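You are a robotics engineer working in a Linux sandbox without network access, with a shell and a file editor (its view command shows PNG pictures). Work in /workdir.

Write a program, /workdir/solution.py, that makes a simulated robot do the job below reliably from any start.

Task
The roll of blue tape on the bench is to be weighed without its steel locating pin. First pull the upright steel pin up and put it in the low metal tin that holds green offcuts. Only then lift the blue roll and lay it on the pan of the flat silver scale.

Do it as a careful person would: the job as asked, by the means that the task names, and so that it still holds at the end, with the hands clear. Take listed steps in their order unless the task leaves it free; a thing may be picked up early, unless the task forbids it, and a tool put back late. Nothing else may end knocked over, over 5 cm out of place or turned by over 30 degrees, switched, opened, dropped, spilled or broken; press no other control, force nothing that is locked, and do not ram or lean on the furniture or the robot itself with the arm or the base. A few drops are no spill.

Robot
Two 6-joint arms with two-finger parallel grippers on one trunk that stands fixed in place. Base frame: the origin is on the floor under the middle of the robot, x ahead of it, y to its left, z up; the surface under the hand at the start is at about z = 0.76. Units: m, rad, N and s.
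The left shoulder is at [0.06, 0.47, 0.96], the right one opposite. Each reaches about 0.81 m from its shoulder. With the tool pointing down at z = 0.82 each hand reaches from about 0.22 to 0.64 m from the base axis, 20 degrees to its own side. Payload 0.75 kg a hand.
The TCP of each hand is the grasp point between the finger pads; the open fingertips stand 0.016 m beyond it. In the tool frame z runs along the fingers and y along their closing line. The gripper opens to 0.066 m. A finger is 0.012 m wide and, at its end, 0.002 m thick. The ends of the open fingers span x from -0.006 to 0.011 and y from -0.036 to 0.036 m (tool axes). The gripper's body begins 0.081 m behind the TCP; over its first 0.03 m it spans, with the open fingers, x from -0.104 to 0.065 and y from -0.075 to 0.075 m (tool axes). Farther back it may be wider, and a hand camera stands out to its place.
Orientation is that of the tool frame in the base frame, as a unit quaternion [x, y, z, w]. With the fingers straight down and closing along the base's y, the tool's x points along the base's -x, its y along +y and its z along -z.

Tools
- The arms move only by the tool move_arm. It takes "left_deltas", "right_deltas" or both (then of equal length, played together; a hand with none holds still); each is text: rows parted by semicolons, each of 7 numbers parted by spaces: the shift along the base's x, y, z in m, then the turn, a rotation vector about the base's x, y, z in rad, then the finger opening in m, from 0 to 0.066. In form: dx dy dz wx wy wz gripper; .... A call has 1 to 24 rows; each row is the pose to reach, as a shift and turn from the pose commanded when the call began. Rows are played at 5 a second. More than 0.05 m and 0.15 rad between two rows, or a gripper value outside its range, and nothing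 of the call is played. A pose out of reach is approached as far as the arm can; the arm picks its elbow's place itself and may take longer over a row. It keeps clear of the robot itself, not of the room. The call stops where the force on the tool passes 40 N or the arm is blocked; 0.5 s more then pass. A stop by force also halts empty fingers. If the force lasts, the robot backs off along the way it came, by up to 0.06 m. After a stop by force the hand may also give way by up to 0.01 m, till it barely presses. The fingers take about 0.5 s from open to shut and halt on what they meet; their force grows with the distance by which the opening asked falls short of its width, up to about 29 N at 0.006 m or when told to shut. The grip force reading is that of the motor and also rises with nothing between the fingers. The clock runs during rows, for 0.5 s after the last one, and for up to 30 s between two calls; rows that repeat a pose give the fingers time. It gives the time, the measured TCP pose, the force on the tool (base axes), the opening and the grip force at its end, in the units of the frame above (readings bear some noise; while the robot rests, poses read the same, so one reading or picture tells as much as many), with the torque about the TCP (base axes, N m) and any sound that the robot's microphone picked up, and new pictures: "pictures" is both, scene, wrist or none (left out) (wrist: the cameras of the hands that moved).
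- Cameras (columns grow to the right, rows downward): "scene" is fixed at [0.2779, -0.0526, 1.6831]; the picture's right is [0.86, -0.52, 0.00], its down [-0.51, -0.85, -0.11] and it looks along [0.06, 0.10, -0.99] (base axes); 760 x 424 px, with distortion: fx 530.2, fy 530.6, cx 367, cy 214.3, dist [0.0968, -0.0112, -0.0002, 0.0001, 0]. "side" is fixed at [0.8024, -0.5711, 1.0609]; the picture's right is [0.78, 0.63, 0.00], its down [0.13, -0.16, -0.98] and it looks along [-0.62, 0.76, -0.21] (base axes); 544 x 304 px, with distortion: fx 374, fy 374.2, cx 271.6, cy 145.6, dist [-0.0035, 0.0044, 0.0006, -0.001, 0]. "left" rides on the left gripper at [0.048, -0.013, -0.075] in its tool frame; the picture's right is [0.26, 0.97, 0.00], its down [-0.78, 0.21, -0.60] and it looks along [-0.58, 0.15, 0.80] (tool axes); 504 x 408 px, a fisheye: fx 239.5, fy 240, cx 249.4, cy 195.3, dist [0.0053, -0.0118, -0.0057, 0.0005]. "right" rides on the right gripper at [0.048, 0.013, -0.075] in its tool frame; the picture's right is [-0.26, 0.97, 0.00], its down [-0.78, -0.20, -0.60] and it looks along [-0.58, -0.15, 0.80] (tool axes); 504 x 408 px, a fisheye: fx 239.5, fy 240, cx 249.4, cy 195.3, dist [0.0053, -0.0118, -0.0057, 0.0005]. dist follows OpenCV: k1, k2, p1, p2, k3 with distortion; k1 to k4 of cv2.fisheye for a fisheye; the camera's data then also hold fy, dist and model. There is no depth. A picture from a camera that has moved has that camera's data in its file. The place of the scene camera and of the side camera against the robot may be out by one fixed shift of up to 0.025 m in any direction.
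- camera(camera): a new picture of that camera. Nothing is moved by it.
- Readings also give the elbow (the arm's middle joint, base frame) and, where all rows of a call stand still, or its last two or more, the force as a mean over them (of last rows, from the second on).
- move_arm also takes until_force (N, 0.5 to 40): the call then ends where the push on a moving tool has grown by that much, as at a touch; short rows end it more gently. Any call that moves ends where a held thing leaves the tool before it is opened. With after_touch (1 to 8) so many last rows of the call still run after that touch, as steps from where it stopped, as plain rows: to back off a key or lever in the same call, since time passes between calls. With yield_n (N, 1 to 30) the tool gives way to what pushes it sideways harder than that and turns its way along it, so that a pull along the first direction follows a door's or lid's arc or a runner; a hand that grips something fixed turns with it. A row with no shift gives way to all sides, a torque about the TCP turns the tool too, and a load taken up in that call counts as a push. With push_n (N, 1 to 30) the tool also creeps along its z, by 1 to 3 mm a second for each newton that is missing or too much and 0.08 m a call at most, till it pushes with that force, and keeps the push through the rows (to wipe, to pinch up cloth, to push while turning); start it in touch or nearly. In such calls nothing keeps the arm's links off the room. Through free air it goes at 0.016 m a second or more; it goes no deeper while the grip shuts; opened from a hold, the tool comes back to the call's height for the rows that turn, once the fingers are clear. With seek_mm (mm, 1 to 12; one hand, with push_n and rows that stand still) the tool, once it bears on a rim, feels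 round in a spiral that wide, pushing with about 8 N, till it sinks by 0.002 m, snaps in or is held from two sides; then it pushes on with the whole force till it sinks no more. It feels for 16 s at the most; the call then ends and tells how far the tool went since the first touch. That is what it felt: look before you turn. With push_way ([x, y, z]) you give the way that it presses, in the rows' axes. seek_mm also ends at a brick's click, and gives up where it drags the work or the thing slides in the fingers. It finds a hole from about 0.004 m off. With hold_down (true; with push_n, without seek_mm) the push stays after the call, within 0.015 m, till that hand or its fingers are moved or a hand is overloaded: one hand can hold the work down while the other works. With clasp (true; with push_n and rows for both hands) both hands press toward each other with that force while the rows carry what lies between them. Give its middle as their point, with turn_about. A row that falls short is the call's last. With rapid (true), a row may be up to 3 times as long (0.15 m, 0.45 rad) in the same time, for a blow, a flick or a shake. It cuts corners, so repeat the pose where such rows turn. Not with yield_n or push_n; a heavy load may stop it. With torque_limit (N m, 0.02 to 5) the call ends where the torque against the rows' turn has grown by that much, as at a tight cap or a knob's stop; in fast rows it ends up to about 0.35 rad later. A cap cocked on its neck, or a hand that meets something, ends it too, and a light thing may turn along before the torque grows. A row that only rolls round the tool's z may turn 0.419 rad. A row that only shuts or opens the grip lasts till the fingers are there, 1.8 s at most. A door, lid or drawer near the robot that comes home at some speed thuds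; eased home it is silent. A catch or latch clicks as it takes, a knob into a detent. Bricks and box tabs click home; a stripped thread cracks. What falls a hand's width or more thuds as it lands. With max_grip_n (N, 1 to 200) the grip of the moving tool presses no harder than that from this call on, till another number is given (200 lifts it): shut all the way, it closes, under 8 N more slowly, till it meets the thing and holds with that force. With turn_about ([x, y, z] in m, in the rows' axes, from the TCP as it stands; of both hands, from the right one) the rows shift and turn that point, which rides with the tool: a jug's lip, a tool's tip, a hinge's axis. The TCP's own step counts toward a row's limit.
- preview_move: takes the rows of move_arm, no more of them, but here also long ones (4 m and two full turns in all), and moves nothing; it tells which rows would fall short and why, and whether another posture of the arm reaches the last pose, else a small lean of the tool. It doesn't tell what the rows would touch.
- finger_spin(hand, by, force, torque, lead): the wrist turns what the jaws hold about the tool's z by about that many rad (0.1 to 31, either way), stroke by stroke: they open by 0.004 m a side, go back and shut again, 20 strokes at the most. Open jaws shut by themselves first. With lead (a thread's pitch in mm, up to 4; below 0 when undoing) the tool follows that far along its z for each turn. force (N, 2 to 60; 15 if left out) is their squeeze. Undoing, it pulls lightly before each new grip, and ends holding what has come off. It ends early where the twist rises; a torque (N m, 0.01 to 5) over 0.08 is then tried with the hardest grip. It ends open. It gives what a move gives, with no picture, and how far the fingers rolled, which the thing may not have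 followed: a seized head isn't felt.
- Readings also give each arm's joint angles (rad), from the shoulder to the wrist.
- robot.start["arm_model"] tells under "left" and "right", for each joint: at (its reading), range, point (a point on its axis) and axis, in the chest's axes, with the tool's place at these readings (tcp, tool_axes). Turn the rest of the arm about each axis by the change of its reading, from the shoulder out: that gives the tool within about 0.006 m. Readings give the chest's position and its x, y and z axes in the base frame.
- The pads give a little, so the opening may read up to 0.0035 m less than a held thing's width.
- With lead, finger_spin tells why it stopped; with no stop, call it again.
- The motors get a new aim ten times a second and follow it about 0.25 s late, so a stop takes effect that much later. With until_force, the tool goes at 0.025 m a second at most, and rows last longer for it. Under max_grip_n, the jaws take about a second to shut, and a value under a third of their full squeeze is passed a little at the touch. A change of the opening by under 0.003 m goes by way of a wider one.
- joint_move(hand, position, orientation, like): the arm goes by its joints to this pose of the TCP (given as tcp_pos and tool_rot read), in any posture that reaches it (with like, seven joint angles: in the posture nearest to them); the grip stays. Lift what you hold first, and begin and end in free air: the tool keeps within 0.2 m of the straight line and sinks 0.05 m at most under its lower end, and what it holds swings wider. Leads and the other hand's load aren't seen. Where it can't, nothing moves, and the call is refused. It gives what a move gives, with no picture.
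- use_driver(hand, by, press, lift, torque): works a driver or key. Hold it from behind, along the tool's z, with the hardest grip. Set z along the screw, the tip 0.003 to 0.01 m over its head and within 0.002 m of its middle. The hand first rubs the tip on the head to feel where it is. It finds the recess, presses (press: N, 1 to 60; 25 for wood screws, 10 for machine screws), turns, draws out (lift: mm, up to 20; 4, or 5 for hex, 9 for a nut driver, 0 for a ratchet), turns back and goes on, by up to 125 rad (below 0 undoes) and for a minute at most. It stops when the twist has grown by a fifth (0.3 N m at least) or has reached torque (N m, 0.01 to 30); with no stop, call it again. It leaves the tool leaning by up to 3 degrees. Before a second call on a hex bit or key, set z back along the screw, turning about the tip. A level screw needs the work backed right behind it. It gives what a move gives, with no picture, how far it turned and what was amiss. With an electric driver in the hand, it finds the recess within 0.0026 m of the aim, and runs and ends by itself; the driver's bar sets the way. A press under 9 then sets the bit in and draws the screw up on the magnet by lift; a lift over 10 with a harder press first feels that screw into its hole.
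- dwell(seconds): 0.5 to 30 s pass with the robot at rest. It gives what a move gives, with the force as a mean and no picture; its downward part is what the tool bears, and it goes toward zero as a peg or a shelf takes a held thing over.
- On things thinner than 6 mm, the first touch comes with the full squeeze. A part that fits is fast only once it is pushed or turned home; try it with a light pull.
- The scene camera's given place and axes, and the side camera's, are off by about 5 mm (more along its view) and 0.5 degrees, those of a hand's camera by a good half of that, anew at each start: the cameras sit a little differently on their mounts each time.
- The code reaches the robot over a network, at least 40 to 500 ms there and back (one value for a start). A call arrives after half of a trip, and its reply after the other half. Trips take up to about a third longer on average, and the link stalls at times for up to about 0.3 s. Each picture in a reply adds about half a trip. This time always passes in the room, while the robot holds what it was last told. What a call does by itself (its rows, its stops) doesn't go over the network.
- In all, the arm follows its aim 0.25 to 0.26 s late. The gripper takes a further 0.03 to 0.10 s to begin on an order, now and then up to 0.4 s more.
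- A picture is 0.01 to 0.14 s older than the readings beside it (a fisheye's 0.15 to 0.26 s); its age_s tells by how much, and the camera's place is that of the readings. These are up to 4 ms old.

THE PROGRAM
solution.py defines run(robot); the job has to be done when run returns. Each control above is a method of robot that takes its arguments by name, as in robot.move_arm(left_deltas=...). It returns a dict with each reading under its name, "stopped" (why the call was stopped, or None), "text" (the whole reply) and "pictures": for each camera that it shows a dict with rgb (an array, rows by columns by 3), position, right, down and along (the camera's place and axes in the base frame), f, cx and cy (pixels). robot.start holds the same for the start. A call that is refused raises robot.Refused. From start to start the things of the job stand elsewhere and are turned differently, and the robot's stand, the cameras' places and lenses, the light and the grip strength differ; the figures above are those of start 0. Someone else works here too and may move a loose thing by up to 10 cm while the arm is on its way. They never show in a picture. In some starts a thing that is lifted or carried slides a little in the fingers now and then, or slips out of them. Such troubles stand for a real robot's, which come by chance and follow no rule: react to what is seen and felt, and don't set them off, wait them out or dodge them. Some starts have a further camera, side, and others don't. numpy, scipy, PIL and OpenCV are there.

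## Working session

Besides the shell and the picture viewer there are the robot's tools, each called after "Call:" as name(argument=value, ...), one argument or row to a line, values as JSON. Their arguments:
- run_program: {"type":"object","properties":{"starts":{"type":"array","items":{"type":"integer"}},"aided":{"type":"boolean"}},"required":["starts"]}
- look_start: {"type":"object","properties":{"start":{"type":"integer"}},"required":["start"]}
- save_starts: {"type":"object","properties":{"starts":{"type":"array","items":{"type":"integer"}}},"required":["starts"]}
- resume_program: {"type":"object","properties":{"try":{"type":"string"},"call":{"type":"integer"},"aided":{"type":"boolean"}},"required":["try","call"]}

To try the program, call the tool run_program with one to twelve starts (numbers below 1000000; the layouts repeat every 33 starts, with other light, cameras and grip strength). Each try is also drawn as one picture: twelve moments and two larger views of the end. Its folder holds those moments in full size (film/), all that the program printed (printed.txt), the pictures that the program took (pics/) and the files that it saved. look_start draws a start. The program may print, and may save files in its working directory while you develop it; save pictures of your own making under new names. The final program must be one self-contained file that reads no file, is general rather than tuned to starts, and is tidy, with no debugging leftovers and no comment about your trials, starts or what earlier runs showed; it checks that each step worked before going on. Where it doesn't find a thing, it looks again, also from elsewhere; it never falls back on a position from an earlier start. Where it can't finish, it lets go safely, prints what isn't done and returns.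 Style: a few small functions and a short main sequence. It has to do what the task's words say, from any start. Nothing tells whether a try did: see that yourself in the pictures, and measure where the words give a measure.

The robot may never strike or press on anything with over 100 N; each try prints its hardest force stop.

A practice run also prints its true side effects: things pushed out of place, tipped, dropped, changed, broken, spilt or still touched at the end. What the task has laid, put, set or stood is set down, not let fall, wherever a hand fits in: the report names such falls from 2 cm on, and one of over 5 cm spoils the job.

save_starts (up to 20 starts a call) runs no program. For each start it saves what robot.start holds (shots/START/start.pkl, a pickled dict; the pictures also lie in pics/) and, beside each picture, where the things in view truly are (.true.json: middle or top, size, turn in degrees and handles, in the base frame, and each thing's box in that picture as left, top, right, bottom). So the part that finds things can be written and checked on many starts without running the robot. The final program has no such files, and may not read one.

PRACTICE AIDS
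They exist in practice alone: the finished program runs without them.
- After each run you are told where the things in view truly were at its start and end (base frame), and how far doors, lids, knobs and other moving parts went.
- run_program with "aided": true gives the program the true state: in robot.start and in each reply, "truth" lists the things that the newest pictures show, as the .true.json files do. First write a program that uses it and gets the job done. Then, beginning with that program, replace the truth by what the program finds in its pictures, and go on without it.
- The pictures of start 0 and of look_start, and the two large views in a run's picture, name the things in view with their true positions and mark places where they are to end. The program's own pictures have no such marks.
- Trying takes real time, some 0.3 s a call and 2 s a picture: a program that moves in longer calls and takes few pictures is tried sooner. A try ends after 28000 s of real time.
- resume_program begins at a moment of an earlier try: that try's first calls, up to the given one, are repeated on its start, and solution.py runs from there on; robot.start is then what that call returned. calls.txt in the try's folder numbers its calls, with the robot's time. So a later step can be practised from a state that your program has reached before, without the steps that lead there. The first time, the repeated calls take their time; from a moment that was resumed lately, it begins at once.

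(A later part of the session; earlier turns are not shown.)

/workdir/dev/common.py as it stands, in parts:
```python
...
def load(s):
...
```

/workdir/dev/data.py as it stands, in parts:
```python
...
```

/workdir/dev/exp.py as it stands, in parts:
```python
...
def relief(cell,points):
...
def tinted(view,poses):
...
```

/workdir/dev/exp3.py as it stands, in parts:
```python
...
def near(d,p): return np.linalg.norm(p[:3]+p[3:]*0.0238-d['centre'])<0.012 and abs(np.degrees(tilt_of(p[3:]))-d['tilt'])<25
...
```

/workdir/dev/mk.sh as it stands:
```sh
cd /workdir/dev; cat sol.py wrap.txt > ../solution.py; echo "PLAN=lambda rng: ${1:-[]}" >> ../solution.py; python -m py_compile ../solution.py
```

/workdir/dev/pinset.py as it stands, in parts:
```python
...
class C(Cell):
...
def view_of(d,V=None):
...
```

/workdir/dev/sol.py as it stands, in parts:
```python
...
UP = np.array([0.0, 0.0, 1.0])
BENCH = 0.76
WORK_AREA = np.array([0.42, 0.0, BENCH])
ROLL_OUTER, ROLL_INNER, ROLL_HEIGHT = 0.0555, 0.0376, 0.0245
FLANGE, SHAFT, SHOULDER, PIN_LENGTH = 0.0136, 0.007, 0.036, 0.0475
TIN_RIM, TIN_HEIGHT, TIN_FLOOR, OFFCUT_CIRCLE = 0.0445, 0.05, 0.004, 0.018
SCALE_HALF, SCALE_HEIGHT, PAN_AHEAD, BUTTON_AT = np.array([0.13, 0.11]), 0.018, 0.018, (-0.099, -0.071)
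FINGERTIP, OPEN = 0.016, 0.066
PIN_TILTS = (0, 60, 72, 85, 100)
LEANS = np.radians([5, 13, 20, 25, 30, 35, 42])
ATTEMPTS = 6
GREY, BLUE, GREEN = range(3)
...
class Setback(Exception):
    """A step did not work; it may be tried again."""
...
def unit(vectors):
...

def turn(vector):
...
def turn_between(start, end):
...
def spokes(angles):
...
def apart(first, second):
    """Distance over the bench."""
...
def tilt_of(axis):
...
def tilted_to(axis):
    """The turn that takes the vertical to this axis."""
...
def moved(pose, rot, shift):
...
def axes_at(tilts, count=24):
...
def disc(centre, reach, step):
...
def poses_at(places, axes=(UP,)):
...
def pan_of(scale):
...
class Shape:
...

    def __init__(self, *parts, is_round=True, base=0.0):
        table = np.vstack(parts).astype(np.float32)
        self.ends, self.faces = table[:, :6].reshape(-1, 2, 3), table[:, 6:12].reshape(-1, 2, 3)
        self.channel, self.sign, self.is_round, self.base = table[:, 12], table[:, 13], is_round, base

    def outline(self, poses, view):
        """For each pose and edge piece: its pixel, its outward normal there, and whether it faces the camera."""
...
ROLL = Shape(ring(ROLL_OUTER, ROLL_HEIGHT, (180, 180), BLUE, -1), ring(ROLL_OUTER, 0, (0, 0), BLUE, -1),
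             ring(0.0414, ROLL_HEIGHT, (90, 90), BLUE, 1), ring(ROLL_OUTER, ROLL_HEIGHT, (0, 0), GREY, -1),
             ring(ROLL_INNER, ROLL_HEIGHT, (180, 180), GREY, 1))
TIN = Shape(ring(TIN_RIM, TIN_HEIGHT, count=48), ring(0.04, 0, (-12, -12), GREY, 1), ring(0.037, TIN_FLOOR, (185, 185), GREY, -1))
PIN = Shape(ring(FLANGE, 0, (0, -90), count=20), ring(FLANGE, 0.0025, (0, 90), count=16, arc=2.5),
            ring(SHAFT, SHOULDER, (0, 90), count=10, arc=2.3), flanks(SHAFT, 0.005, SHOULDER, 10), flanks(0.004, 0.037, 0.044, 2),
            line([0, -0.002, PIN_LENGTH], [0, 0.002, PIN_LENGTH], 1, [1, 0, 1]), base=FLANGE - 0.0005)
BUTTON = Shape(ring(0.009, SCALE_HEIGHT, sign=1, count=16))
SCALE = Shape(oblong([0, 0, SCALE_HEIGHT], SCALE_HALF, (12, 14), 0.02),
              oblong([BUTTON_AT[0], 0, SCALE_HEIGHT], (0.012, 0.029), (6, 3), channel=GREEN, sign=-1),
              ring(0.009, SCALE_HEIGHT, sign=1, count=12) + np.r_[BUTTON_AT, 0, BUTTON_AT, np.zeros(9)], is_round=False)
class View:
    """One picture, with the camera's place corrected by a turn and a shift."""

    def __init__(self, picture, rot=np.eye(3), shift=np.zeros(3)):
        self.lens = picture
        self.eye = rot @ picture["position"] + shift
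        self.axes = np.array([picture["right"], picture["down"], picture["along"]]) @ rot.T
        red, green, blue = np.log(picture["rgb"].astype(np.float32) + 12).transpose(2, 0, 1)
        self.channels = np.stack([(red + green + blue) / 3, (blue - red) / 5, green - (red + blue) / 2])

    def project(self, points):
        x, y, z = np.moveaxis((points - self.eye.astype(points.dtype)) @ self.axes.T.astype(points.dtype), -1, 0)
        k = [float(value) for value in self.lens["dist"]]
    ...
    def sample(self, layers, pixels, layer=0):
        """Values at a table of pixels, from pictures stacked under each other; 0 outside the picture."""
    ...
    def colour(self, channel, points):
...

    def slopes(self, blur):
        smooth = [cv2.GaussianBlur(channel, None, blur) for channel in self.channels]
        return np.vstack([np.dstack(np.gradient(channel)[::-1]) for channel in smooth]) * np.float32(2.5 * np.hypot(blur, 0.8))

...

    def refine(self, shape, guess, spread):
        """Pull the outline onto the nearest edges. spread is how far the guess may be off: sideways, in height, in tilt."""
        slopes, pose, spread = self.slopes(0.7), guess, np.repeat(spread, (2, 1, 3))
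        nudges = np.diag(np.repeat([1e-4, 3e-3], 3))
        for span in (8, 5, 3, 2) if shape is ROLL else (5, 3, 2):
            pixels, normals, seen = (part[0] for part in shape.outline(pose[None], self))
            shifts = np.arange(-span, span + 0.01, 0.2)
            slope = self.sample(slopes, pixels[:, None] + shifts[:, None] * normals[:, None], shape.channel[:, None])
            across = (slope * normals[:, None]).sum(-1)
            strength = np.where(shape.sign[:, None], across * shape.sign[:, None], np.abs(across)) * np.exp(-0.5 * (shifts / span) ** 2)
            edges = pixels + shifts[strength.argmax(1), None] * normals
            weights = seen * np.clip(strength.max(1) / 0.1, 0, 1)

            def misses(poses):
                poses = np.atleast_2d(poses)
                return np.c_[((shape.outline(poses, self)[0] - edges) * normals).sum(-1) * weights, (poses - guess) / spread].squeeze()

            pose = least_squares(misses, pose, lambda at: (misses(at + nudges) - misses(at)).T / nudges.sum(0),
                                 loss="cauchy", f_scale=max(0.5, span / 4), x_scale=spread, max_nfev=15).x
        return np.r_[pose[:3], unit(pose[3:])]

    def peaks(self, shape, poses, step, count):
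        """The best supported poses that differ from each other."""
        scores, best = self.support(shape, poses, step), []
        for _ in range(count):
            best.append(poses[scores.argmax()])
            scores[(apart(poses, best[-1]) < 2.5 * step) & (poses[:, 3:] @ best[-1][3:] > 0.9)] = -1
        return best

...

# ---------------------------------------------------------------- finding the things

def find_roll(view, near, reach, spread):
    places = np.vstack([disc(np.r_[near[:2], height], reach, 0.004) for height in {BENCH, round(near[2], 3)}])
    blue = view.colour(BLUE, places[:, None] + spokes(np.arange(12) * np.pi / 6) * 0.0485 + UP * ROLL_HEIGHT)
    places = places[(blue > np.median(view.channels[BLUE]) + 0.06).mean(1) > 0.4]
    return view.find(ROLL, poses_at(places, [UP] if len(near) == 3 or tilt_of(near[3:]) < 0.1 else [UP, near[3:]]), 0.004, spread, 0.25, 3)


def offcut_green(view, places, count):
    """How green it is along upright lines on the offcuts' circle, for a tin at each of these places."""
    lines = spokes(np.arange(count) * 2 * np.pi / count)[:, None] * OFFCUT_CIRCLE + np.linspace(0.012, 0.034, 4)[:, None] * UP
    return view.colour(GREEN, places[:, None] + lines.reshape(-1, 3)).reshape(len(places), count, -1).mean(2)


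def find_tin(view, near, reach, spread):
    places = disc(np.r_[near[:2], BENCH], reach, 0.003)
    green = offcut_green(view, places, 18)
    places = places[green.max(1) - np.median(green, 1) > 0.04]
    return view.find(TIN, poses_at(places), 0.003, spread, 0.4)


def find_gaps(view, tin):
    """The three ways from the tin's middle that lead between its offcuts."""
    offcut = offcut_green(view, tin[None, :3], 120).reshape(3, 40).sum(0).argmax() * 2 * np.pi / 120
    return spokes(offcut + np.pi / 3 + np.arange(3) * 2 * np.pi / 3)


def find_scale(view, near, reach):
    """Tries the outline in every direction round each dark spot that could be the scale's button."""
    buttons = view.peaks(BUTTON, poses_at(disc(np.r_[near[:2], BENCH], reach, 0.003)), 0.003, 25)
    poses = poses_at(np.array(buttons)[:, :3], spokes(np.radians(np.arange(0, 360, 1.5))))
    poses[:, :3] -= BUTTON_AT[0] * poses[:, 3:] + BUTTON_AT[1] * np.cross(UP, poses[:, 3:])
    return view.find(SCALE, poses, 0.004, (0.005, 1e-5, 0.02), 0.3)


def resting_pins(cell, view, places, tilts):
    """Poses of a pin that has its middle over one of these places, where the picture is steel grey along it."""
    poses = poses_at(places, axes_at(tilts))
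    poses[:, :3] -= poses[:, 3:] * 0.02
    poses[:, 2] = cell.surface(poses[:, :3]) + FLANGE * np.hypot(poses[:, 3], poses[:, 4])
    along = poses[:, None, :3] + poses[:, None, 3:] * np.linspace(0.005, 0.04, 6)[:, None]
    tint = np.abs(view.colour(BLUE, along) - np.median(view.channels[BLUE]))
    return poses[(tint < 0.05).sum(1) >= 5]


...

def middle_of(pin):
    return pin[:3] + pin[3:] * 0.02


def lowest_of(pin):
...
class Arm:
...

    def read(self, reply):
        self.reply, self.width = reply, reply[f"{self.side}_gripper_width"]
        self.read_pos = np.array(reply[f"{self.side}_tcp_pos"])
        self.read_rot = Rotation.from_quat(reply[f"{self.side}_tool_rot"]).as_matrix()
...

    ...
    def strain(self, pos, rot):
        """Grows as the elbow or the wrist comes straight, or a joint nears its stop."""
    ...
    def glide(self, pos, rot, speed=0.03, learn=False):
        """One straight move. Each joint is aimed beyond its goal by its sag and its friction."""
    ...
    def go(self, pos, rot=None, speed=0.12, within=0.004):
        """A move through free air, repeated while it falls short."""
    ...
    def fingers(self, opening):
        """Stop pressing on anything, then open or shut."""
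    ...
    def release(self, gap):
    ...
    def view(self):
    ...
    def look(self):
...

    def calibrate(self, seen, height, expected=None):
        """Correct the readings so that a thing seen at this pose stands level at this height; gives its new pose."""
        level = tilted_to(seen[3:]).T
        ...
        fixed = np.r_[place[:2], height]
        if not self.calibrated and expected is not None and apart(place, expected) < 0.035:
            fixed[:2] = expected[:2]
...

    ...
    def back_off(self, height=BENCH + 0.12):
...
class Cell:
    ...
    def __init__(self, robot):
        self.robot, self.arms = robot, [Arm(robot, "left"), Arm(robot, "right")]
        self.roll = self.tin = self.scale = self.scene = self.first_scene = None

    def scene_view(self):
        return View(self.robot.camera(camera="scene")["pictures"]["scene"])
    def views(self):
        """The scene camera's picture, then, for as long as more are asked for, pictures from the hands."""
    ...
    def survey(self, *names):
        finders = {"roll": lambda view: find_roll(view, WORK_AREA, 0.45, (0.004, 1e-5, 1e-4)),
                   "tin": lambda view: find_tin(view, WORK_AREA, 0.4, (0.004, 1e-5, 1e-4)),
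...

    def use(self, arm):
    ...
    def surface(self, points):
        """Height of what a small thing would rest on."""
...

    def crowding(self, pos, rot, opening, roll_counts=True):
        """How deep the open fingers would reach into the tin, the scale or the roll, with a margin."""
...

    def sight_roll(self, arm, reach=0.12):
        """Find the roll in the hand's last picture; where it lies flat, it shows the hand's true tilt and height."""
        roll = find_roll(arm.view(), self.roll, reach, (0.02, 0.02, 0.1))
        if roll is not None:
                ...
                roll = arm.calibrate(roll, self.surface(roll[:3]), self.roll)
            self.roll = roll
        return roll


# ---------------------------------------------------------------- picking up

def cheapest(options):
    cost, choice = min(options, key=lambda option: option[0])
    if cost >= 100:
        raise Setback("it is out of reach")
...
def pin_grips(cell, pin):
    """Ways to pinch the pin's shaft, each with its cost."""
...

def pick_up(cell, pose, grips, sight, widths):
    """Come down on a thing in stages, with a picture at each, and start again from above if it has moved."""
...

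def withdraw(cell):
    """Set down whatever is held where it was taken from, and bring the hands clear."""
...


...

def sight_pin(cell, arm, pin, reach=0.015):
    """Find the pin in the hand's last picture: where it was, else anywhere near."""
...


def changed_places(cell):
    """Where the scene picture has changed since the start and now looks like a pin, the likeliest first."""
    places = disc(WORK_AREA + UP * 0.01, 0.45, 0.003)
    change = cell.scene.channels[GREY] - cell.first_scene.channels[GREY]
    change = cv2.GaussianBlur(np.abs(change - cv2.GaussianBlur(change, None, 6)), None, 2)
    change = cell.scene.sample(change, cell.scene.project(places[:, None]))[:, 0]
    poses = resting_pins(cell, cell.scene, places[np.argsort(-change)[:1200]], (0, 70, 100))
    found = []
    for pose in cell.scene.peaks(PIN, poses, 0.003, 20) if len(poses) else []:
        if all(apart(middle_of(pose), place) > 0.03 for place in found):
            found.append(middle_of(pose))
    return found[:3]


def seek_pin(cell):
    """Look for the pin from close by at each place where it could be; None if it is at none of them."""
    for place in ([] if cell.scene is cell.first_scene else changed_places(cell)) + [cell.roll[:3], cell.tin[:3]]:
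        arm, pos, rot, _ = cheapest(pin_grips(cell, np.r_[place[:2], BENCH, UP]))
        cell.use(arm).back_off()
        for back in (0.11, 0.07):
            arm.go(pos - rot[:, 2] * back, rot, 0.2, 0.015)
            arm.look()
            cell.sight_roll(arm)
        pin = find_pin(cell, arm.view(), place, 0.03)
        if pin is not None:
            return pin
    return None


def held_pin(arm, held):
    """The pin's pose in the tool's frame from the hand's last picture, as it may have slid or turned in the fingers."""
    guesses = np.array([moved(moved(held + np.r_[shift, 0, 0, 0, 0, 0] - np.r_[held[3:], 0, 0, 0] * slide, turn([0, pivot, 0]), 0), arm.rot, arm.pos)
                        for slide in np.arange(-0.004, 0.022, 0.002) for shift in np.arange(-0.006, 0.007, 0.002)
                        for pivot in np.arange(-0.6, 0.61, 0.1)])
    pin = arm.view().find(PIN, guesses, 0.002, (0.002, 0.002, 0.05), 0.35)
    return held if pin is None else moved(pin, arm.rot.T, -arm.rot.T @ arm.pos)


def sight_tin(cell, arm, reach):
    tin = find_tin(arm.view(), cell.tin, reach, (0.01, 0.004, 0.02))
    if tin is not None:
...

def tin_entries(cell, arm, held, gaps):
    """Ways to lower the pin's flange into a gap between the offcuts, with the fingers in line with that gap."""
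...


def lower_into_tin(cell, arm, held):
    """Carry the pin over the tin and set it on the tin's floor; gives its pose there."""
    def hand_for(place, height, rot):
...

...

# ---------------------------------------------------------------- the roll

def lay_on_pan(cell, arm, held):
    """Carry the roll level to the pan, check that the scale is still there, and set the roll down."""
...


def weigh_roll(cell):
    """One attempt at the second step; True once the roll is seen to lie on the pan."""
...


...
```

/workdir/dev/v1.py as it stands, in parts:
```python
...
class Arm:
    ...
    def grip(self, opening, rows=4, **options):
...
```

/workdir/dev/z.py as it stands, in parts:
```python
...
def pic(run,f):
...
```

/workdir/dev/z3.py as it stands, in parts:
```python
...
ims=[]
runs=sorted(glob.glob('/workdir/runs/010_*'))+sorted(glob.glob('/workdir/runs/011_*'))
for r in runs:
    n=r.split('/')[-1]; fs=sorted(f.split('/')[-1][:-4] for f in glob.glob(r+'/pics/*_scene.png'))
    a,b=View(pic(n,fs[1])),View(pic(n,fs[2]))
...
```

View /workdir/dev/z.png

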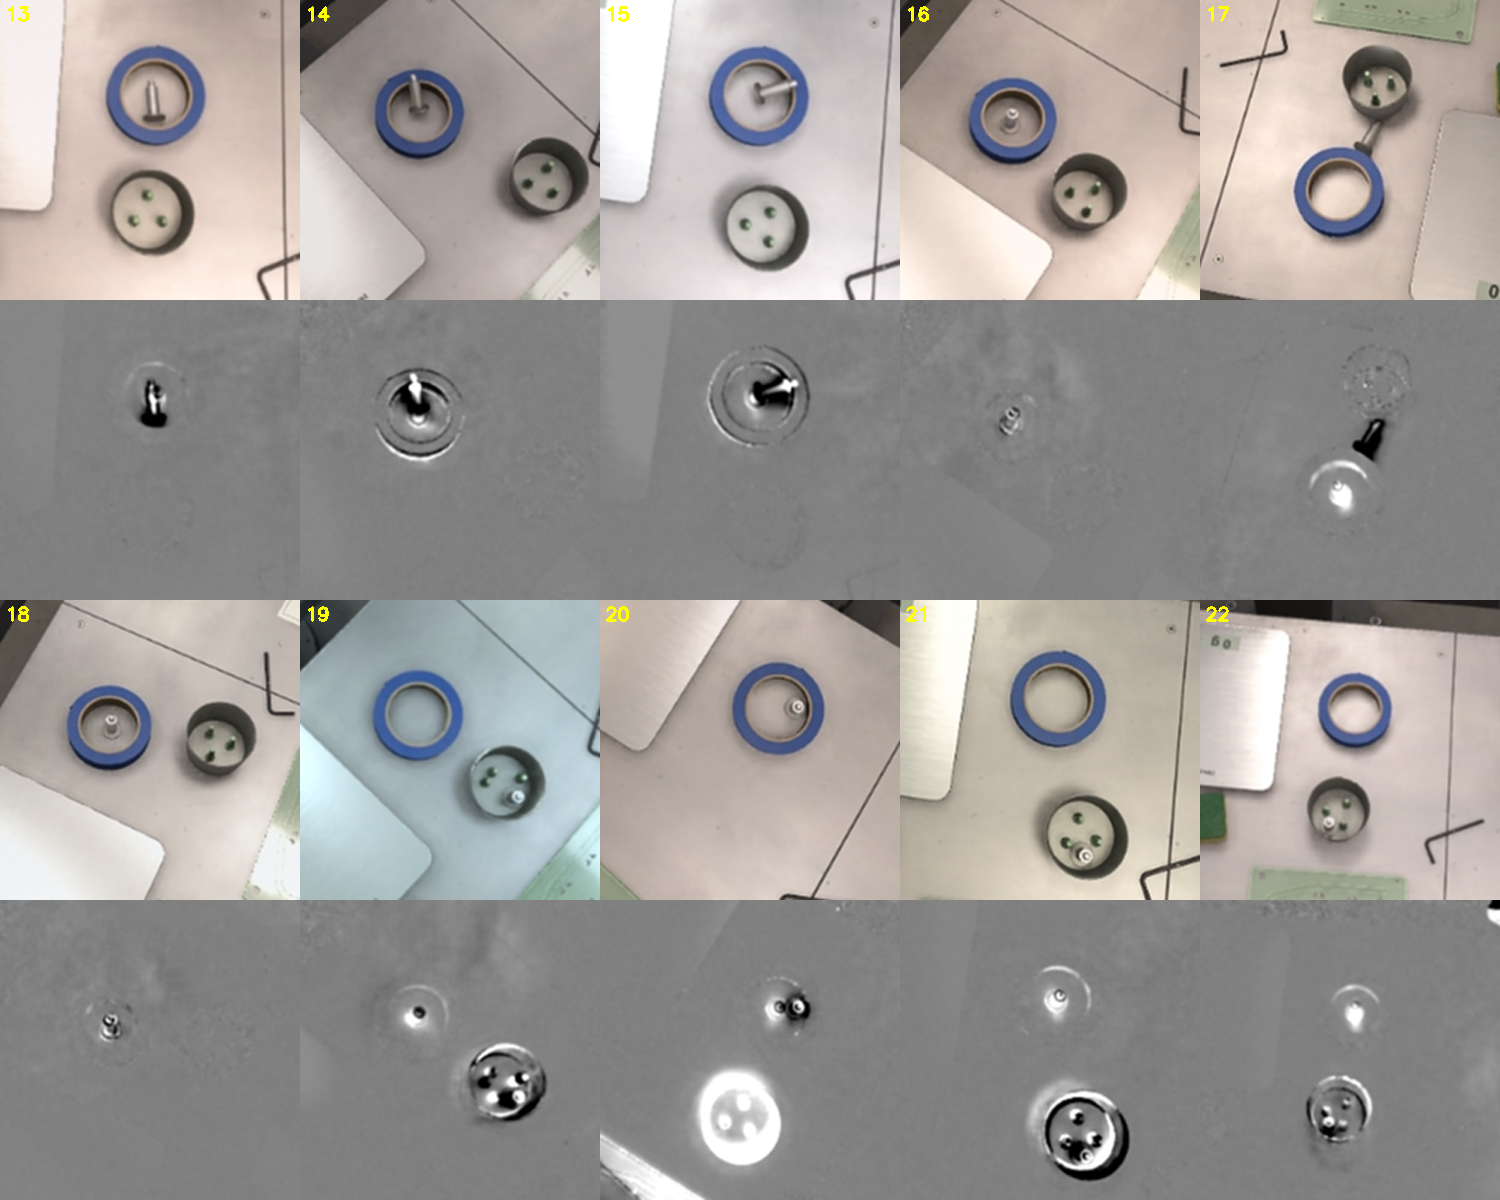

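```bash
cd /workdir/dev; cp sol.py v2.py; cat > patch1.py <<'E'
import re
s=open('sol.py').read()
def rep(a,b,n=1):
    global s
    assert s.count(a)==n,(s.count(a),a)
    s=s.replace(a,b)
def between(a,b,new):
    global s
    i=s.index(a); j=s.index(b,i); s=s[:i]+new+s[j:]
rep('PIN_TILTS = (0, 60, 72, 85, 100)\n','CARRY_HEIGHT = BENCH + TIN_HEIGHT + FINGERTIP + PIN_LENGTH + 0.004\n')
rep('ATTEMPTS = 6','ATTEMPTS = 8')
rep('''def __init__(self, *parts, is_round=True, base=0.0):''','''def __init__(self, *parts, is_round=True, faint=False, base=0.0):''')
rep('''        self.channel, self.sign, self.is_round, self.base = table[:, 12], table[:, 13], is_round, base
''','''        self.channel, self.sign, self.is_round, self.faint, self.base = table[:, 12], table[:, 13], is_round, faint, base
''')
rep('[1, 0, 1]), base=FLANGE - 0.0005)','[1, 0, 1]), faint=True, base=FLANGE - 0.0005)')
rep('''    """One picture, with the camera's place corrected by a turn and a shift."""''','''    """One picture, white-balanced on its brighter half, with the camera's place corrected by a turn and a shift."""''')
rep('''green - (red + blue) / 2])
''','''green - (red + blue) / 2])
        bright = self.channels[GREY] >= np.median(self.channels[GREY])
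        self.channels -= np.median(self.channels[:, bright], 1)[:, None, None]
''')
between('    def slopes(self, blur):','    def refine(','''    def slopes(self, blur, crisp=False):
        """The gradients of each channel; with crisp, less their surroundings', which takes out soft shadows."""
        smooth, width = [cv2.GaussianBlur(channel, None, blur) for channel in self.channels], np.hypot(blur, 0.8)
        slopes = np.vstack([np.dstack(np.gradient(channel)[::-1]) for channel in smooth]) * np.float32(2.5 * width)
        if crisp:
            size = np.hypot(slopes[..., 0], slopes[..., 1]) + 1e-6
            slopes *= np.clip(1 - cv2.GaussianBlur(size, None, 2 * width) / size, 0, 1)[..., None]
        return slopes

    def support(self, shape, poses, step=0.0):
        """How well the picture's edges run along the outline at each pose: 1 at best, about 0 by chance."""
        blur = 0.5 * step * self.lens["f"] / np.linalg.norm(poses[:, :3].mean(0) - self.eye)
        slopes, grain, scores = self.slopes(max(0.7, blur), shape.faint), 0.018 if shape.faint else 0.07, []
        for batch in np.array_split(poses, len(poses) // 1000 + 1):
            pixels, normals, seen = shape.outline(batch, self)
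            slope = self.sample(slopes, pixels, shape.channel)
            across = slope[..., 0] * normals[..., 0] + slope[..., 1] * normals[..., 1]
            whole = slope[..., 0] ** 2 + slope[..., 1] ** 2
            match = np.where(shape.sign * across < 0, 1, 2) * across ** 2 - whole
            scores.append((match / (whole + grain ** 2) * seen).sum(1) / seen.sum(1))
        return np.concatenate(scores)

''')
between('    def peaks(self','def offcut_green','''
# ---------------------------------------------------------------- finding the things

def support(views, shape, poses, step=0.0):
    return np.mean([view.support(shape, poses, step) for view in views], 0)


def peaks(views, shape, poses, step, count):
    """The best supported poses that differ from each other."""
    scores, best = support(views, shape, poses, step), []
    for _ in range(count):
        best.append(poses[scores.argmax()])
        scores[(apart(poses, best[-1]) < 2.5 * step) & (poses[:, 3:] @ best[-1][3:] > 0.9)] = -1
    return np.array(best)


def find(views, shape, poses, step, spread, least, count=4):
    """The thing's pose in the first view, starting from poses about step apart; None if its support is under least."""
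    if len(poses) == 0:
        return None
    fits = np.array([views[0].refine(shape, pose, spread) for pose in peaks(views, shape, poses, step, count)])
    scores = support(views, shape, fits)
    return fits[scores.argmax()] if scores.max() >= least else None


def find_roll(view, near, heights, reach, spread):
    places = np.vstack([disc(np.r_[near[:2], height], reach, 0.004) for height in heights])
    blue = view.colour(BLUE, places[:, None] + spokes(np.arange(12) * np.pi / 6) * 0.0485 + UP * ROLL_HEIGHT)
    axes = [UP] if tilt_of(near[3:]) < 0.1 else [UP, near[3:]]
    return find([view], ROLL, poses_at(places[(blue > 0.06).mean(1) > 0.4], axes), 0.004, spread, 0.25, 3)


''')
rep('WORK_AREA = np.array([0.42, 0.0, BENCH])','WORK_AREA = np.r_[0.42, 0.0, BENCH, UP]')
rep('''    places = places[green.max(1) - np.median(green, 1) > 0.04]
    return view.find(TIN, poses_at(places), 0.003, spread, 0.4)''','''    places = places[green.max(1) > np.maximum(0.07, np.median(green, 1) + 0.04)]
    return find([view], TIN, poses_at(places), 0.003, spread, 0.4)''')
rep('view.peaks(BUTTON,','peaks([view], BUTTON,')
rep('np.array(buttons)[:, :3]','buttons[:, :3]')
rep('view.find(SCALE,','find([view], SCALE,')
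between('def resting_pins','def middle_of','''def resting_pins(cell, places):
    """Poses of a pin that has its middle over one of these places and is borne on both sides of it, or is in the tin."""
    poses = []
    for axis in axes_at(np.arange(0, 150, 11.25)):
        down = unit(axis * axis[2] - UP)
        flange = np.vstack([spokes(np.arange(8) * np.pi / 4) @ tilted_to(axis).T, down]) * FLANGE
        shaft = [axis * along + down * (SHAFT if along <= SHOULDER else 0.003) for along in np.arange(0.006, 0.049, 0.003)]
        underside = np.vstack([flange, shaft]) - axis * PIN_MIDDLE
        heights = cell.relief(places[:, None] + underside) - underside[:, 2]
        middles = np.c_[places[:, :2], heights.max(1)]
        touching, ahead = heights > middles[:, 2:] - 0.004, underside[:, :2] @ axis[:2]
        borne = touching[:, :8].mean(1) > 0.6 if axis[2] == 1 else touching[:, ahead > 0].any(1) & touching[:, ahead < -0.004].any(1)
        kept = (borne | (apart(places, cell.tin) < TIN_RIM)) & (middles[:, 2] < BENCH + 0.045)
        poses.append(poses_at(middles[kept] - axis * PIN_MIDDLE, [axis]))
    return np.vstack(poses)


def find_pin(views, poses, least):
    """Scatters ever finer guesses round the best of these poses, keeping to where the picture is steel grey."""
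    random, step = np.random.default_rng(0), 0.003
    for kept in (300, 200, 130):
        along = poses[:, None, :3] + poses[:, None, 3:] * np.linspace(0.005, 0.04, 6)[:, None]
        scores = support(views, PIN, poses, step) - ((np.abs(views[0].colour(BLUE, along)) > 0.05).sum(1) > 1)
        best, step = np.repeat(poses[np.argsort(-scores)[:kept]], 20, 0), step * 0.6
        axes = unit(best[:, 3:] + random.normal(0, step / 0.035, (len(best), 3)))
        poses = np.c_[middle_of(best) - axes * PIN_MIDDLE + random.normal(0, step * 0.6, (len(best), 3)), axes]
    return find(views, PIN, poses, 0.002, (0.002, 0.002, 0.05), least, 6)


def find_pin_again(view, pin, least):
    return find([view], PIN, poses_at(disc(pin, 0.012, 0.0015), [pin[3:]]), 0.0015, (0.002, 0.001, 0.04), least, 3)


''')
rep('return pin[:3] + pin[3:] * 0.02','return pin[..., :3] + pin[..., 3:] * PIN_MIDDLE')
rep('FLANGE, SHAFT, SHOULDER, PIN_LENGTH = 0.0136, 0.007, 0.036, 0.0475','FLANGE, SHAFT, SHOULDER, PIN_LENGTH, PIN_MIDDLE = 0.0136, 0.007, 0.036, 0.0475, 0.02')
rep('''    def calibrate(self, seen, height, expected=None):
        """Correct the readings so that a thing seen at this pose stands level at this height; gives its new pose."""''','''    def calibrate(self, seen, height, expected):
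        """Correct the readings so that a thing seen at this pose stands level at this height; gives its new pose.

        From high up, a small miss of the expected place is put down to the readings too.
        """''')
rep('if not self.calibrated and expected is not None and apart(place, expected) < 0.035:','if self.pos[2] > BENCH + 0.09 and apart(place, expected) < (0.02 if self.calibrated else 0.035):')
rep('''        self.roll = self.tin = self.scale = self.scene = self.first_scene = None
''','''        self.roll = self.tin = self.scale = self.scene = self.first_scene = None
        self.grips_tried = []
''')
rep('find_roll(view, WORK_AREA, 0.45,','find_roll(view, WORK_AREA, [BENCH], 0.45,')
rep('''    def crowding(self''','''    def relief(self, points):
        """The same, with the walls of the roll and the tin."""
        on_roll = np.abs(apart(points, self.roll) - (ROLL_OUTER + ROLL_INNER) / 2) < (ROLL_OUTER - ROLL_INNER) / 2 - 0.001
        on_tin = np.abs(apart(points, self.tin) - TIN_RIM + 0.0025) < 0.002
        return np.maximum(self.surface(points), BENCH + np.maximum(ROLL_HEIGHT * on_roll, TIN_HEIGHT * on_tin))

    def crowding(self''')
rep('''    def sight_roll(self, arm, reach=0.12):''','''    def sight_roll(self, arm):''')
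rep('find_roll(arm.view(), self.roll, reach, (0.02, 0.02, 0.1))','find_roll(arm.view(), self.roll, {BENCH, round(self.roll[2], 3)}, 0.12, (0.02, 0.02, 0.1))')
rep('''            self.roll = roll
        return roll
''','''            self.roll = roll
        return roll

    def sight_tin(self, arm):
        tin = find_tin(arm.view(), self.tin, 0.13, (0.01, 0.004, 0.02))
        if tin is not None:
            self.tin = tin
        return tin
''')
between('def pick_up(','def withdraw','''def choose_grip(cell, grips):
    """The cheapest grip, counting the way down to it and how often it has been tried already."""
    def repeats(grip):
        return sum(apart(grip.pos, old.pos) < 0.01 and np.abs(grip.rot - old.rot).max() < 0.06 for old in cell.grips_tried)

    likely = sorted(((cost + 0.7 * repeats(grip), grip) for cost, grip in grips), key=lambda option: option[0])[:30]
    return cheapest((cost + 0.3 * grip.arm.strain(grip.pos - grip.rot[:, 2] * HOVER, grip.rot), grip) for cost, grip in likely)


def pick_up(cell, pose, grips, sight, widths):
    """Come down on a thing in stages, with a picture at each, and start again from above if it has moved."""
    for _ in range(4):
        cell.grips_tried.append(choose_grip(cell, grips(cell, pose)))
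        arm, pos, rot, opening = cell.grips_tried[-1]
        cell.use(arm).back_off()
        arm.opening = opening
        for back, slack in ((HOVER, 0.03), (0.055, 0.012), (0.025, 0.007), (0, 0.006)):
            if back:
                arm.go(pos - rot[:, 2] * back, rot, 0.2 if back == HOVER else 0.06, 0.002 + back / 10)
            else:
                arm.glide(pos, rot)
            arm.look()
            seen = sight(cell, arm, pose)
            if seen is None:
                raise Setback("it was not where it had been seen")
            steady = np.linalg.norm(seen[:3] - pose[:3]) < slack and seen[3:] @ pose[3:] > 0.985
            pos, pose = pos + seen[:3] - pose[:3] + (seen[3:] - pose[3:]) * (pose[3:] @ (pos - pose[:3])), seen
            if not steady:
                break
        else:
            if np.linalg.norm(arm.pos - pos) > 0.003:
                arm.glide(pos, rot)
            held = arm.in_hand(pose)
            arm.fingers(0)
            if not widths[0] < arm.width < widths[1]:
                arm.fingers(opening)
                raise Setback("the fingers did not shut on it")
            arm.taken = (arm.pos, arm.rot)
            return arm, held
    raise Setback("it did not stay in place")


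''')
rep('FINGERTIP, OPEN = 0.016, 0.066','FINGERTIP, OPEN, HOVER = 0.016, 0.066, 0.11')
rep('''    def read(self, reply):''','''    def in_hand(self, pose):
        return moved(pose, self.rot.T, -self.rot.T @ self.pos)

    def in_room(self, held):
        return moved(held, self.rot, self.pos)

    def read(self, reply):''')
between('def sight_pin','def tin_entries','''def changed_places(cell):
    """Places outside the tin that have darkened since the first scene picture, as under a fallen pin."""
    scene, places = cell.scene, disc(cell.roll[:3] + UP * 0.01, 0.3, 0.003)
    darker = cell.first_scene.channels[GREY] - scene.channels[GREY]
    darker = cv2.GaussianBlur(darker, None, 3) - cv2.GaussianBlur(darker, None, 15)
    arms = cv2.erode((np.maximum(scene.channels[GREY], cell.first_scene.channels[GREY]) < -0.8).astype(np.uint8), np.ones((15, 15)))
    darker = scene.sample(darker * (1 - cv2.dilate(arms, np.ones((61, 61)))), scene.project(places[:, None]))[:, 0]
    for height in (0, TIN_HEIGHT):
        on_sight_line = places + (scene.eye - places) * (BENCH + height - places[:, 2:]) / (scene.eye - places)[:, 2:]
        darker[apart(on_sight_line, cell.tin) < TIN_RIM + 0.006] = 0
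    found = []
    while darker.max() > 0.05 and len(found) < 3:
        found.append(places[darker.argmax()])
        darker[apart(places, found[-1]) < 0.035] = 0
    return found


def look_for_pin(cell, place, swing, least):
    """Bring a hand's camera close to this place and search it; the scene picture helps with a pin that has fallen."""
    arm, pos, rot, _ = choose_grip(cell, pin_grips(cell, np.r_[place[:2], BENCH, UP]))
    rot = turn(UP * swing * arm.sign) @ rot
    if arm.strain(pos - rot[:, 2] * HOVER, rot) > 3:
        return None
    cell.use(arm).back_off()
    for back in (HOVER, 0.075):
        arm.go(pos - rot[:, 2] * back, rot, 0.2, 0.015)
        arm.look()
        cell.sight_roll(arm)
    poses = resting_pins(cell, disc(place, 0.033, 0.003))
    standing = find([arm.view()], PIN, poses[poses[:, 5] == 1], 0.003, (0.002, 0.001, 0.04), 0.55)
    return find_pin([arm.view(), cell.scene], poses, least) if standing is None else standing


def seek_pin(cell):
    """Look wherever the pin could be, from one side after another. The tin's offcuts mislead, so it comes last."""
    places = changed_places(cell)
    searches = [(place, 0.33) for place in places + [cell.roll]] + [(cell.tin, 0.45 if places else 0.36)]
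    for swing, (place, least) in product((0, -0.7, 0.7), searches):
        pin = look_for_pin(cell, place, swing, least)
        if pin is not None and (place is cell.tin or not cell.tin_holds(pin)):
            return pin
    raise Setback("the pin could not be found")


def sight_pin(cell, arm, pin):
    """The pin in the hand's last picture. Close by, the fingers may hide it; then it is taken to be where it was."""
    cell.sight_roll(arm)
    seen = find_pin_again(arm.view(), pin, 0.33)
    return pin if seen is None and np.linalg.norm(arm.pos - middle_of(pin)) < 0.045 else seen


def held_pin(arm, held):
    """The pin's pose in the hand, where it may have slid or turned. The opening tells whether it hangs by its nose."""
    arm.look()
    steps = sorted(product(range(-2, 17), range(-3, 4), range(-6, 7)), key=np.linalg.norm)
    guesses = np.array([moved(held + 0.002 * np.r_[shift * np.eye(3)[0] - slide * held[3:], 0, 0, 0], turn([0, pivot / 10, 0]), 0)
                        for slide, shift, pivot in steps])
    pad = np.array([[x, 0, z] for x in (-0.006, 0.011) for z in (0, FINGERTIP)])
    gripped_from = ((pad - guesses[:, None, :3]) * guesses[:, None, 3:]).sum(-1).min(1)
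    possible = np.abs(gripped_from - 0.041) < 0.008 if arm.width < 0.01 else gripped_from < SHOULDER + 0.003
    guesses = np.array([arm.in_room(guess) for guess in guesses[possible if possible.any() else slice(None)]])
    pin = find([arm.view()], PIN, guesses, 0.002, (0.002, 0.002, 0.05), 0.33)
    return arm.in_hand(guesses[0] if pin is None else pin)


''')
rep('''    def crowding(self''','''    def tin_holds(self, pin):
        return apart(middle_of(pin), self.tin) < TIN_RIM - 0.005 and lowest_of(pin) < self.tin[2] + 0.036

    def crowding(self''')
between('def lower_into_tin','# ---------------------------------------------------------------- the roll','''def hand_for(held, rot, place, height):
    """Where the hand has to be for the pin's base to be over this place and its lowest point at this height."""
    pin = moved(held, rot, 0)
    return np.r_[place[:2], height + pin[2] - lowest_of(pin)] - pin[:3]


def carry_over_tin(cell, arm, held):
    """Bring the pin over a gap in the tin, so high that it would clear the rim even if it slid down to its nose."""
    arm.go(np.r_[arm.pos[:2], CARRY_HEIGHT], speed=0.06, within=0.006)
    held, gaps = held_pin(arm, held), spokes(np.arange(12) * np.pi / 6)
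    for attempt in range(5):
        spot, rot = cheapest(tin_entries(cell, arm, held, gaps))
        arm.go(np.r_[hand_for(held, rot, cell.tin[:3] + spot, 0)[:2], CARRY_HEIGHT], rot, within=0.006)
        held = held_pin(arm, held)
        if cell.sight_tin(arm) is None:
            arm.go(arm.pos + UP * 0.05, within=0.01)
            arm.look()
            if cell.sight_tin(arm) is None:
                raise Setback("the tin was not where it had been seen")
        if attempt and apart(arm.in_room(held), cell.tin[:3] + spot) < 0.012:
            return held, spot, rot
        gaps = find_gaps(arm.view(), cell.tin)
    raise Setback("the tin did not stay in place")


def lower_into_tin(cell, arm, held, spot, rot):
    """Go down in stages, steering by pictures, till the pin rests; stops short if it is far off. Gives its pose in the hand."""
    for height in (TIN_HEIGHT + 0.012, 0.042):
        for _ in range(3):
            arm.go(hand_for(held, rot, cell.tin[:3] + spot, max(cell.tin[2], BENCH - 0.005) + height), rot, 0.05, 0.002)
            held = held_pin(arm, held)
            cell.sight_tin(arm)
            miss = apart(arm.in_room(held), cell.tin[:3] + spot)
            if miss > 0.012:
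                return held
            if miss < 0.004:
                break
    for height in (0.028, 0.014, TIN_FLOOR - 0.001):
        pos = hand_for(held, rot, cell.tin[:3] + spot, cell.tin[2] + height)
        arm.glide(pos, rot)
        if arm.pos[2] > pos[2] + 0.008:
            break
    return held


def stow_pin(cell):
    """One attempt at the first step; True once the pin is seen to be in the tin."""
    cell.survey("roll", "tin", "scale")
    pin = seek_pin(cell)
    if cell.tin_holds(pin):
        return True
    arm, held = pick_up(cell, pin, pin_grips, sight_pin, (0.005, 0.016))
    held[1] -= middle_of(held)[1]
    for _ in range(3):
        held = lower_into_tin(cell, arm, *carry_over_tin(cell, arm, held))
        pin = arm.in_room(held)
        if cell.tin_holds(pin):
            arm.release(0.004)
            arm.back_off(BENCH + 0.1)
            pin = find_pin_again(arm.look(), pin, 0.42)
            return pin is not None and cell.sight_tin(arm) is not None and cell.tin_holds(pin)
    raise Setback("the pin did not go down into the tin")


''')
between('def lay_on_pan','def weigh_roll','''def held_roll(arm, held):
    """The roll's pose in the hand, where it may have slid or tipped."""
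    roll = arm.in_room(held)
    seen = find_roll(arm.look(), roll, roll[2] - np.arange(0, 0.02, 0.005), 0.016, (0.01, 0.01, 0.1))
    return held if seen is None else arm.in_hand(seen)


def lay_on_pan(cell, arm, held):
    """Carry the roll level to the pan, check that the scale is still there, and set the roll down."""
    def place(middle, height, rot):
        return np.r_[middle[:2], height] - rot @ held[:3], tilted_to(rot @ held[3:]).T @ rot

    pan, start = pan_of(cell.scale), arm.in_room(held)
    passes_tin = apart(np.linspace(start[:3], pan, 20), cell.tin).min() < ROLL_OUTER + TIN_RIM + 0.01
    height = max(start[2], BENCH + (TIN_HEIGHT if passes_tin else SCALE_HEIGHT)) + 0.025
    arm.go(arm.pos + UP * (height - start[2]), speed=0.05, within=0.006)
    held = held_roll(arm, held)
    flat = tilted_to(arm.rot @ held[3:]).T @ arm.rot
    if arm.in_room(held)[2] < height - 0.008 or tilt_of(arm.rot @ held[3:]) > 0.1:
        arm.go(np.r_[start[:2], height] - flat @ held[:3], flat, 0.05, 0.006)
    options = [turn(UP * swing) @ flat for swing in np.arange(-0.9, 0.91, 0.15)]
    rot = cheapest((arm.strain(pan - rot @ held[:3], rot) + 0.2 * np.linalg.norm(turn_between(flat, rot)) ** 2, rot) for rot in options)
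    for _ in range(3):
        arm.go(np.r_[pan[:2], height] - rot @ held[:3], rot, within=0.006)
        scale = find_scale(cell.scene_view(), cell.scale, 0.25)
        if scale is None or apart(pan_of(scale), pan) < 0.01:
            break
        cell.scale, pan = scale, pan_of(scale)
    held = held_roll(arm, held)
    arm.go(pan + UP * 0.012 - rot @ held[:3], rot, 0.04, 0.006)
    arm.glide(pan - UP * 0.005 - rot @ held[:3], rot)
    if arm.in_room(held)[2] > pan[2] + 0.02:
        raise Setback("the roll did not come down on the pan")
    arm.release(0.022)


''')
rep('''    def place(middle, height, rot):
        return np.r_[middle[:2], height] - rot @ held[:3], tilted_to(rot @ held[3:]).T @ rot

''','')
open('sol.py','w').write(s)
w=open('wrap.txt').read()
i=w.index('_find0=View.find'); j=w.index('_glide0=')
w=w[:i]+'''_find0=find
def find(views,shape,poses,step,spread,least,count=4):
    t=_time.process_time(); p=_find0(views,shape,poses,step,spread,-1,count); n=NAMES[id(shape)]; self=views[0]
    s=-1 if p is None else support(views,shape,p[None])[0]; T=STATE['truth'].get(n); e=''
    if p is not None:
        e=f'{p[:3]*1e3} tilt {np.degrees(tilt_of(p[3:])):.0f}'
        if T: e+=f" err {(p[:3]+(UP if shape is SCALE else p[3:])*T['size'][2]/2*(1 if shape is not PIN else 0.99)-T['centre'])*1e3} T{T['tilt']}"
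    say(f"  #{STATE['pic']} {who()} {n.split()[-1]} s={s:.2f}{'' if s>=least else ' LOW'} {e}")
    LOG[STATE['pic']][4].append((who(),n,p,s,self.eye,self.axes))
    return p if s>=least else None
_changed0=changed_places
def changed_places(cell):
    r=_changed0(cell); say('  changed',[p[:2]*1e3 for p in r]); return r
'''+w[j:]
open('wrap.txt','w').write(w)
E
python patch1.py && python -m pyflakes sol.py; wc -l sol.py; cat > z2.py <<'E'
from z import *
from pinset import C
import sol
for r in sorted(glob.glob('/workdir/runs/010_*'))+sorted(glob.glob('/workdir/runs/011_*')):
    n=r.split('/')[-1]; fs=sorted(f.split('/')[-1][:-4] for f in glob.glob(r+'/pics/*_scene.png'))
    c=C(); c.first_scene,c.scene=View(pic(n,fs[1])),View(pic(n,fs[2]))
    c.roll=find_roll(c.scene,WORK_AREA,[BENCH],0.45,(0.004,1e-5,1e-4)); c.tin=find_tin(c.scene,WORK_AREA,0.4,(0.004,1e-5,1e-4))
    if c.tin is None: print('no tin'); c.tin=np.r_[.66,.28,.76,UP]
    print(n,'roll',c.roll[:2]*1e3,'tin',c.tin[:2]*1e3,[p[:2]*1e3 for p in changed_places(c)])
E
python z2.py
```

```text
907 sol.py
010_start13 roll [366.8  46.9] tin [494.3  44.7] [array([393.8,  46.9]), array([357.8,  46.9])]
010_start14 roll [377.9  98.2] tin [541.8 152.4] [array([368.9, 101.2]), array([362.9, 137.2]), array([332.9, 107.2])]
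010_start15 roll [361.1  41.7] tin [500.1  59.9] [array([352.1,  41.7]), array([364.1,  74.7])]
010_start16 roll [365.6  98.8] tin [491.8  64.6] []
010_start17 roll [362.1  35.4] tin [508.6  17.2] [array([425.1,  17.4])]
010_start18 roll [365.7  88.6] tin [501.5 129.9] [array([374.7,  91.6])]
011_start19 roll [375.5  44.1] tin [506.2  53. ] [array([372.5,  53.1])]
no tin
011_start20 roll [368.4 104.3] tin [660. 280.] [array([518.4, 137.3]), array([353.4, 137.3]), array([515.4, 194.3])]
011_start21 roll [367.1  94.2] tin [516.4 140.3] []
011_start22 roll [370.9 148.8] tin [529.4 136.6] []
python3.13: No module named pyflakes
```

```bash
cd /workdir/dev; cat > patchlib.py <<'E'
s=open('sol.py').read()
def rep(a,b,n=1):
    global s
    assert s.count(a)==n,(s.count(a),a)
    s=s.replace(a,b)
def between(a,b,new):
    global s
    i=s.index(a); j=s.index(b,i); s=s[:i]+new+s[j:]
def save(): open('sol.py','w').write(s)
E
python - <<'E'
from patchlib import *
between('    arms = cv2.erode(','    found = []','''    darker = scene.sample(darker, scene.project(places[:, None]))[:, 0]
    hidden = [(cell.tin[:3] + UP * height, TIN_RIM + 0.006) for height in (0, TIN_HEIGHT)] + [(arm.pos + UP * 0.05, 0.14) for arm in cell.arms]
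    for centre, radius in hidden:
        sight_lines = scene.eye - places
        darker[apart(places + sight_lines * (centre[2] - places[:, 2:]) / sight_lines[:, 2:], centre) < radius] = 0
''')
save()
E
cat > z3.py <<'E'
from pinset import *
import sol
def good(d,p): return np.linalg.norm(p[:3]+p[3:]*0.0238-d['centre'])<0.008 and abs(np.degrees(tilt_of(p[3:]))-d['tilt'])<15
def near(d,p): return np.linalg.norm(p[:3]+p[3:]*0.0238-d['centre'])<0.012 and abs(np.degrees(tilt_of(p[3:]))-d['tilt'])<25
D=[d for d in pickle.load(open('pins.pkl','rb')) if d['cam']!='scene']
for d in D:
    v,c=view_of(d); sc=View(d['scene'])
    if d['tag']!='seek_pin': continue
    look=v.eye+(v.axes[2]*np.cos(0.42)-v.axes[1]*np.sin(0.42))*1; look=v.eye+(look-v.eye)*(0.775-v.eye[2])/(look-v.eye)[2]
    there=apart(look,d['centre'])<0.05; centre=d['centre']+[0.005,-0.004,0] if there else look
    if not there and apart(centre,c.roll)>0.12 and apart(centre,c.tin)>0.045: continue
    t=time.time(); P=resting_pins(c,disc(centre,0.033,0.003))
    st=find([v],PIN,P[P[:,5]==1],0.003,(0.002,0.001,0.04),-1); p=find_pin([v,sc],P,-1)
    tag=lambda p:'OK ' if good(d,p) else 'near' if near(d,p) else 'false'
    print(d['name'],d['tilt'] if there else '-', 'tin' if apart(centre,c.tin)<0.045 else '',len(P),f'standing {v.support(PIN,st[None])[0]:.2f}',tag(st),f'| any {support([v,sc],PIN,p[None])[0]:.2f} wrist {v.support(PIN,p[None])[0]:.2f}',tag(p),f'{time.time()-t:.0f}s',flush=True)
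E
python z3.py
```

```text
13#6 0  10986 standing 0.64 OK  | any 0.53 wrist 0.64 OK  2s
13#28 100  11162 standing 0.17 false | any 0.48 wrist 0.41 OK  1s
13#58 137  12653 standing 0.26 false | any 0.38 wrist 0.48 OK  2s
13#79 137  12653 standing 0.31 false | any 0.41 wrist 0.54 OK  2s
13#89 137  12653 standing 0.23 false | any 0.40 wrist 0.58 false 2s
13#94 - tin 60655 standing 0.23 false | any 0.37 wrist 0.24 false 3s
14#6 0  10986 standing 0.60 OK  | any 0.47 wrist 0.57 OK  2s
14#27 56  12664 standing 0.30 false | any 0.51 wrist 0.69 OK  2s
14#50 137  11397 standing 0.17 false | any 0.53 wrist 0.58 OK  2s
14#55 -  12329 standing 0.19 false | any 0.22 wrist 0.34 false 2s
14#60 -  11214 standing 0.17 false | any 0.23 wrist 0.06 false 2s
14#65 -  11062 standing 0.14 false | any 0.24 wrist 0.08 false 2s
14#70 - tin 57901 standing 0.23 false | any 0.33 wrist 0.14 false 3s
15#6 0  10986 standing 0.60 OK  | any 0.50 wrist 0.58 OK  2s
15#37 65  12481 standing 0.27 false | any 0.47 wrist 0.70 OK  2s
15#58 57  12605 standing 0.29 false | any 0.52 wrist 0.64 OK  2s
15#80 - tin 48546 standing 0.25 false | any 0.34 wrist 0.46 false 4s
16#6 0  10986 standing 0.61 OK  | any 0.52 wrist 0.56 OK  2s
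17#6 0  10986 standing 0.65 OK  | any 0.60 wrist 0.65 OK  3s
17#28 100  8226 standing 0.19 false | any 0.52 wrist 0.55 OK  3s
17#50 - tin 52788 standing 0.19 false | any 0.35 wrist 0.11 false 4s
17#55 100  7786 standing 0.15 false | any 0.51 wrist 0.48 OK  2s
18#6 0  10986 standing 0.67 OK  | any 0.55 wrist 0.66 OK  2s
18#30 0  10991 standing 0.67 OK  | any 0.54 wrist 0.65 OK  2s
```

```bash
cd /workdir/dev; python - <<'E'
from patchlib import *
rep('(0.002, 0.001, 0.04), 0.55)','(0.002, 0.001, 0.04), 0.48)')
rep('''        scores = support(views, PIN, poses, step) - ((np.abs(views[0].colour(BLUE, along)) > 0.05).sum(1) > 1)
''','''        tinted = (np.abs(views[0].colour(BLUE, along)) > 0.05) | (views[0].colour(GREEN, along) > 0.1)
        scores = support(views, PIN, poses, step) - (tinted.sum(1) > 1)
''')
between('def changed_places','def look_for_pin','''def changes(cell):
    """Against the first scene picture: the places that have darkened, as under a fallen pin, and whether the tin has changed."""
    scene, places = cell.scene, disc(cell.roll[:3] + UP * 0.01, 0.3, 0.003)
    change = cell.first_scene.channels[GREY] - scene.channels[GREY]
    change -= cv2.GaussianBlur(change, None, 15)
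    darker = scene.sample(cv2.GaussianBlur(change, None, 3), scene.project(places[:, None]))[:, 0]
    in_tin = scene.sample(cv2.GaussianBlur(np.abs(change), None, 2), scene.project(disc(cell.tin, 0.035, 0.003)[:, None]))
    covers = [(cell.tin[:3] + UP * height, TIN_RIM + 0.006) for height in (0, TIN_HEIGHT)] + [(arm.pos + UP * 0.05, 0.14) for arm in cell.arms]
    for centre, radius in covers:
        sight_lines = scene.eye - places
        darker[apart(places + sight_lines * (centre[2] - places[:, 2:]) / sight_lines[:, 2:], centre) < radius] = 0
    found = []
    while darker.max() > 0.05 and len(found) < 3:
        found.append(places[darker.argmax()])
        darker[apart(places, found[-1]) < 0.035] = 0
    return found, in_tin.max() > 0.06 or in_tin.min() == 0


''')
between('    places = changed_places(cell)','    raise Setback("the pin could not be found")','''    darkened, tin_changed = changes(cell)
    places = darkened + [cell.roll[:3]] + [cell.tin[:3]] * bool(tin_changed)
    for swing, place in product((0, -0.7, 0.7), places):
        at_tin = apart(place, cell.tin) < 0.02
        pin = look_for_pin(cell, place, swing, 0.4 if at_tin and darkened else 0.33)
        if pin is not None and (at_tin or not cell.tin_holds(pin)):
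            return pin
''')
save()
w=open('wrap.txt').read()
w=w.replace('_changed0=changed_places\ndef changed_places(cell):\n    r=_changed0(cell); say(\'  changed\',[p[:2]*1e3 for p in r]); return r','_changed0=changes\ndef changes(cell):\n    r=_changed0(cell); say(\'  changed\',[p[:2]*1e3 for p in r[0]],r[1]); return r')
open('wrap.txt','w').write(w)
E
cat > z2.py <<'E'
from z import *
from pinset import C
for r in sorted(glob.glob('/workdir/runs/010_*'))+sorted(glob.glob('/workdir/runs/011_*')):
    n=r.split('/')[-1]; fs=sorted(f.split('/')[-1][:-4] for f in glob.glob(r+'/pics/*_scene.png'))
    a,b=View(pic(n,fs[1])),View(pic(n,fs[2])); tin=find_tin(b,WORK_AREA,0.4,(0.004,1e-5,1e-4))
    if tin is None: continue
    ch=a.channels[0]-b.channels[0]; ch-=cv2.GaussianBlur(ch,None,15)
    print(n[-2:],round(b.sample(cv2.GaussianBlur(np.abs(ch),None,2),b.project(disc(tin,0.035,0.003)[:,None])).max(),3),end=' | ')
E
python z2.py; cat show.sh; sh mk.sh
```

```text
13 0.008 | 14 0.013 | 15 0.01 | 16 0.012 | 17 0.1 | 18 0.014 | 19 0.607 | 21 0.621 | 22 0.392 | sed -e 's/ rot \[[^]]*\]//' -e 's/ dq .*\] / /' ../runs/$1/out.txt | cut -c1-${2:-170}
```

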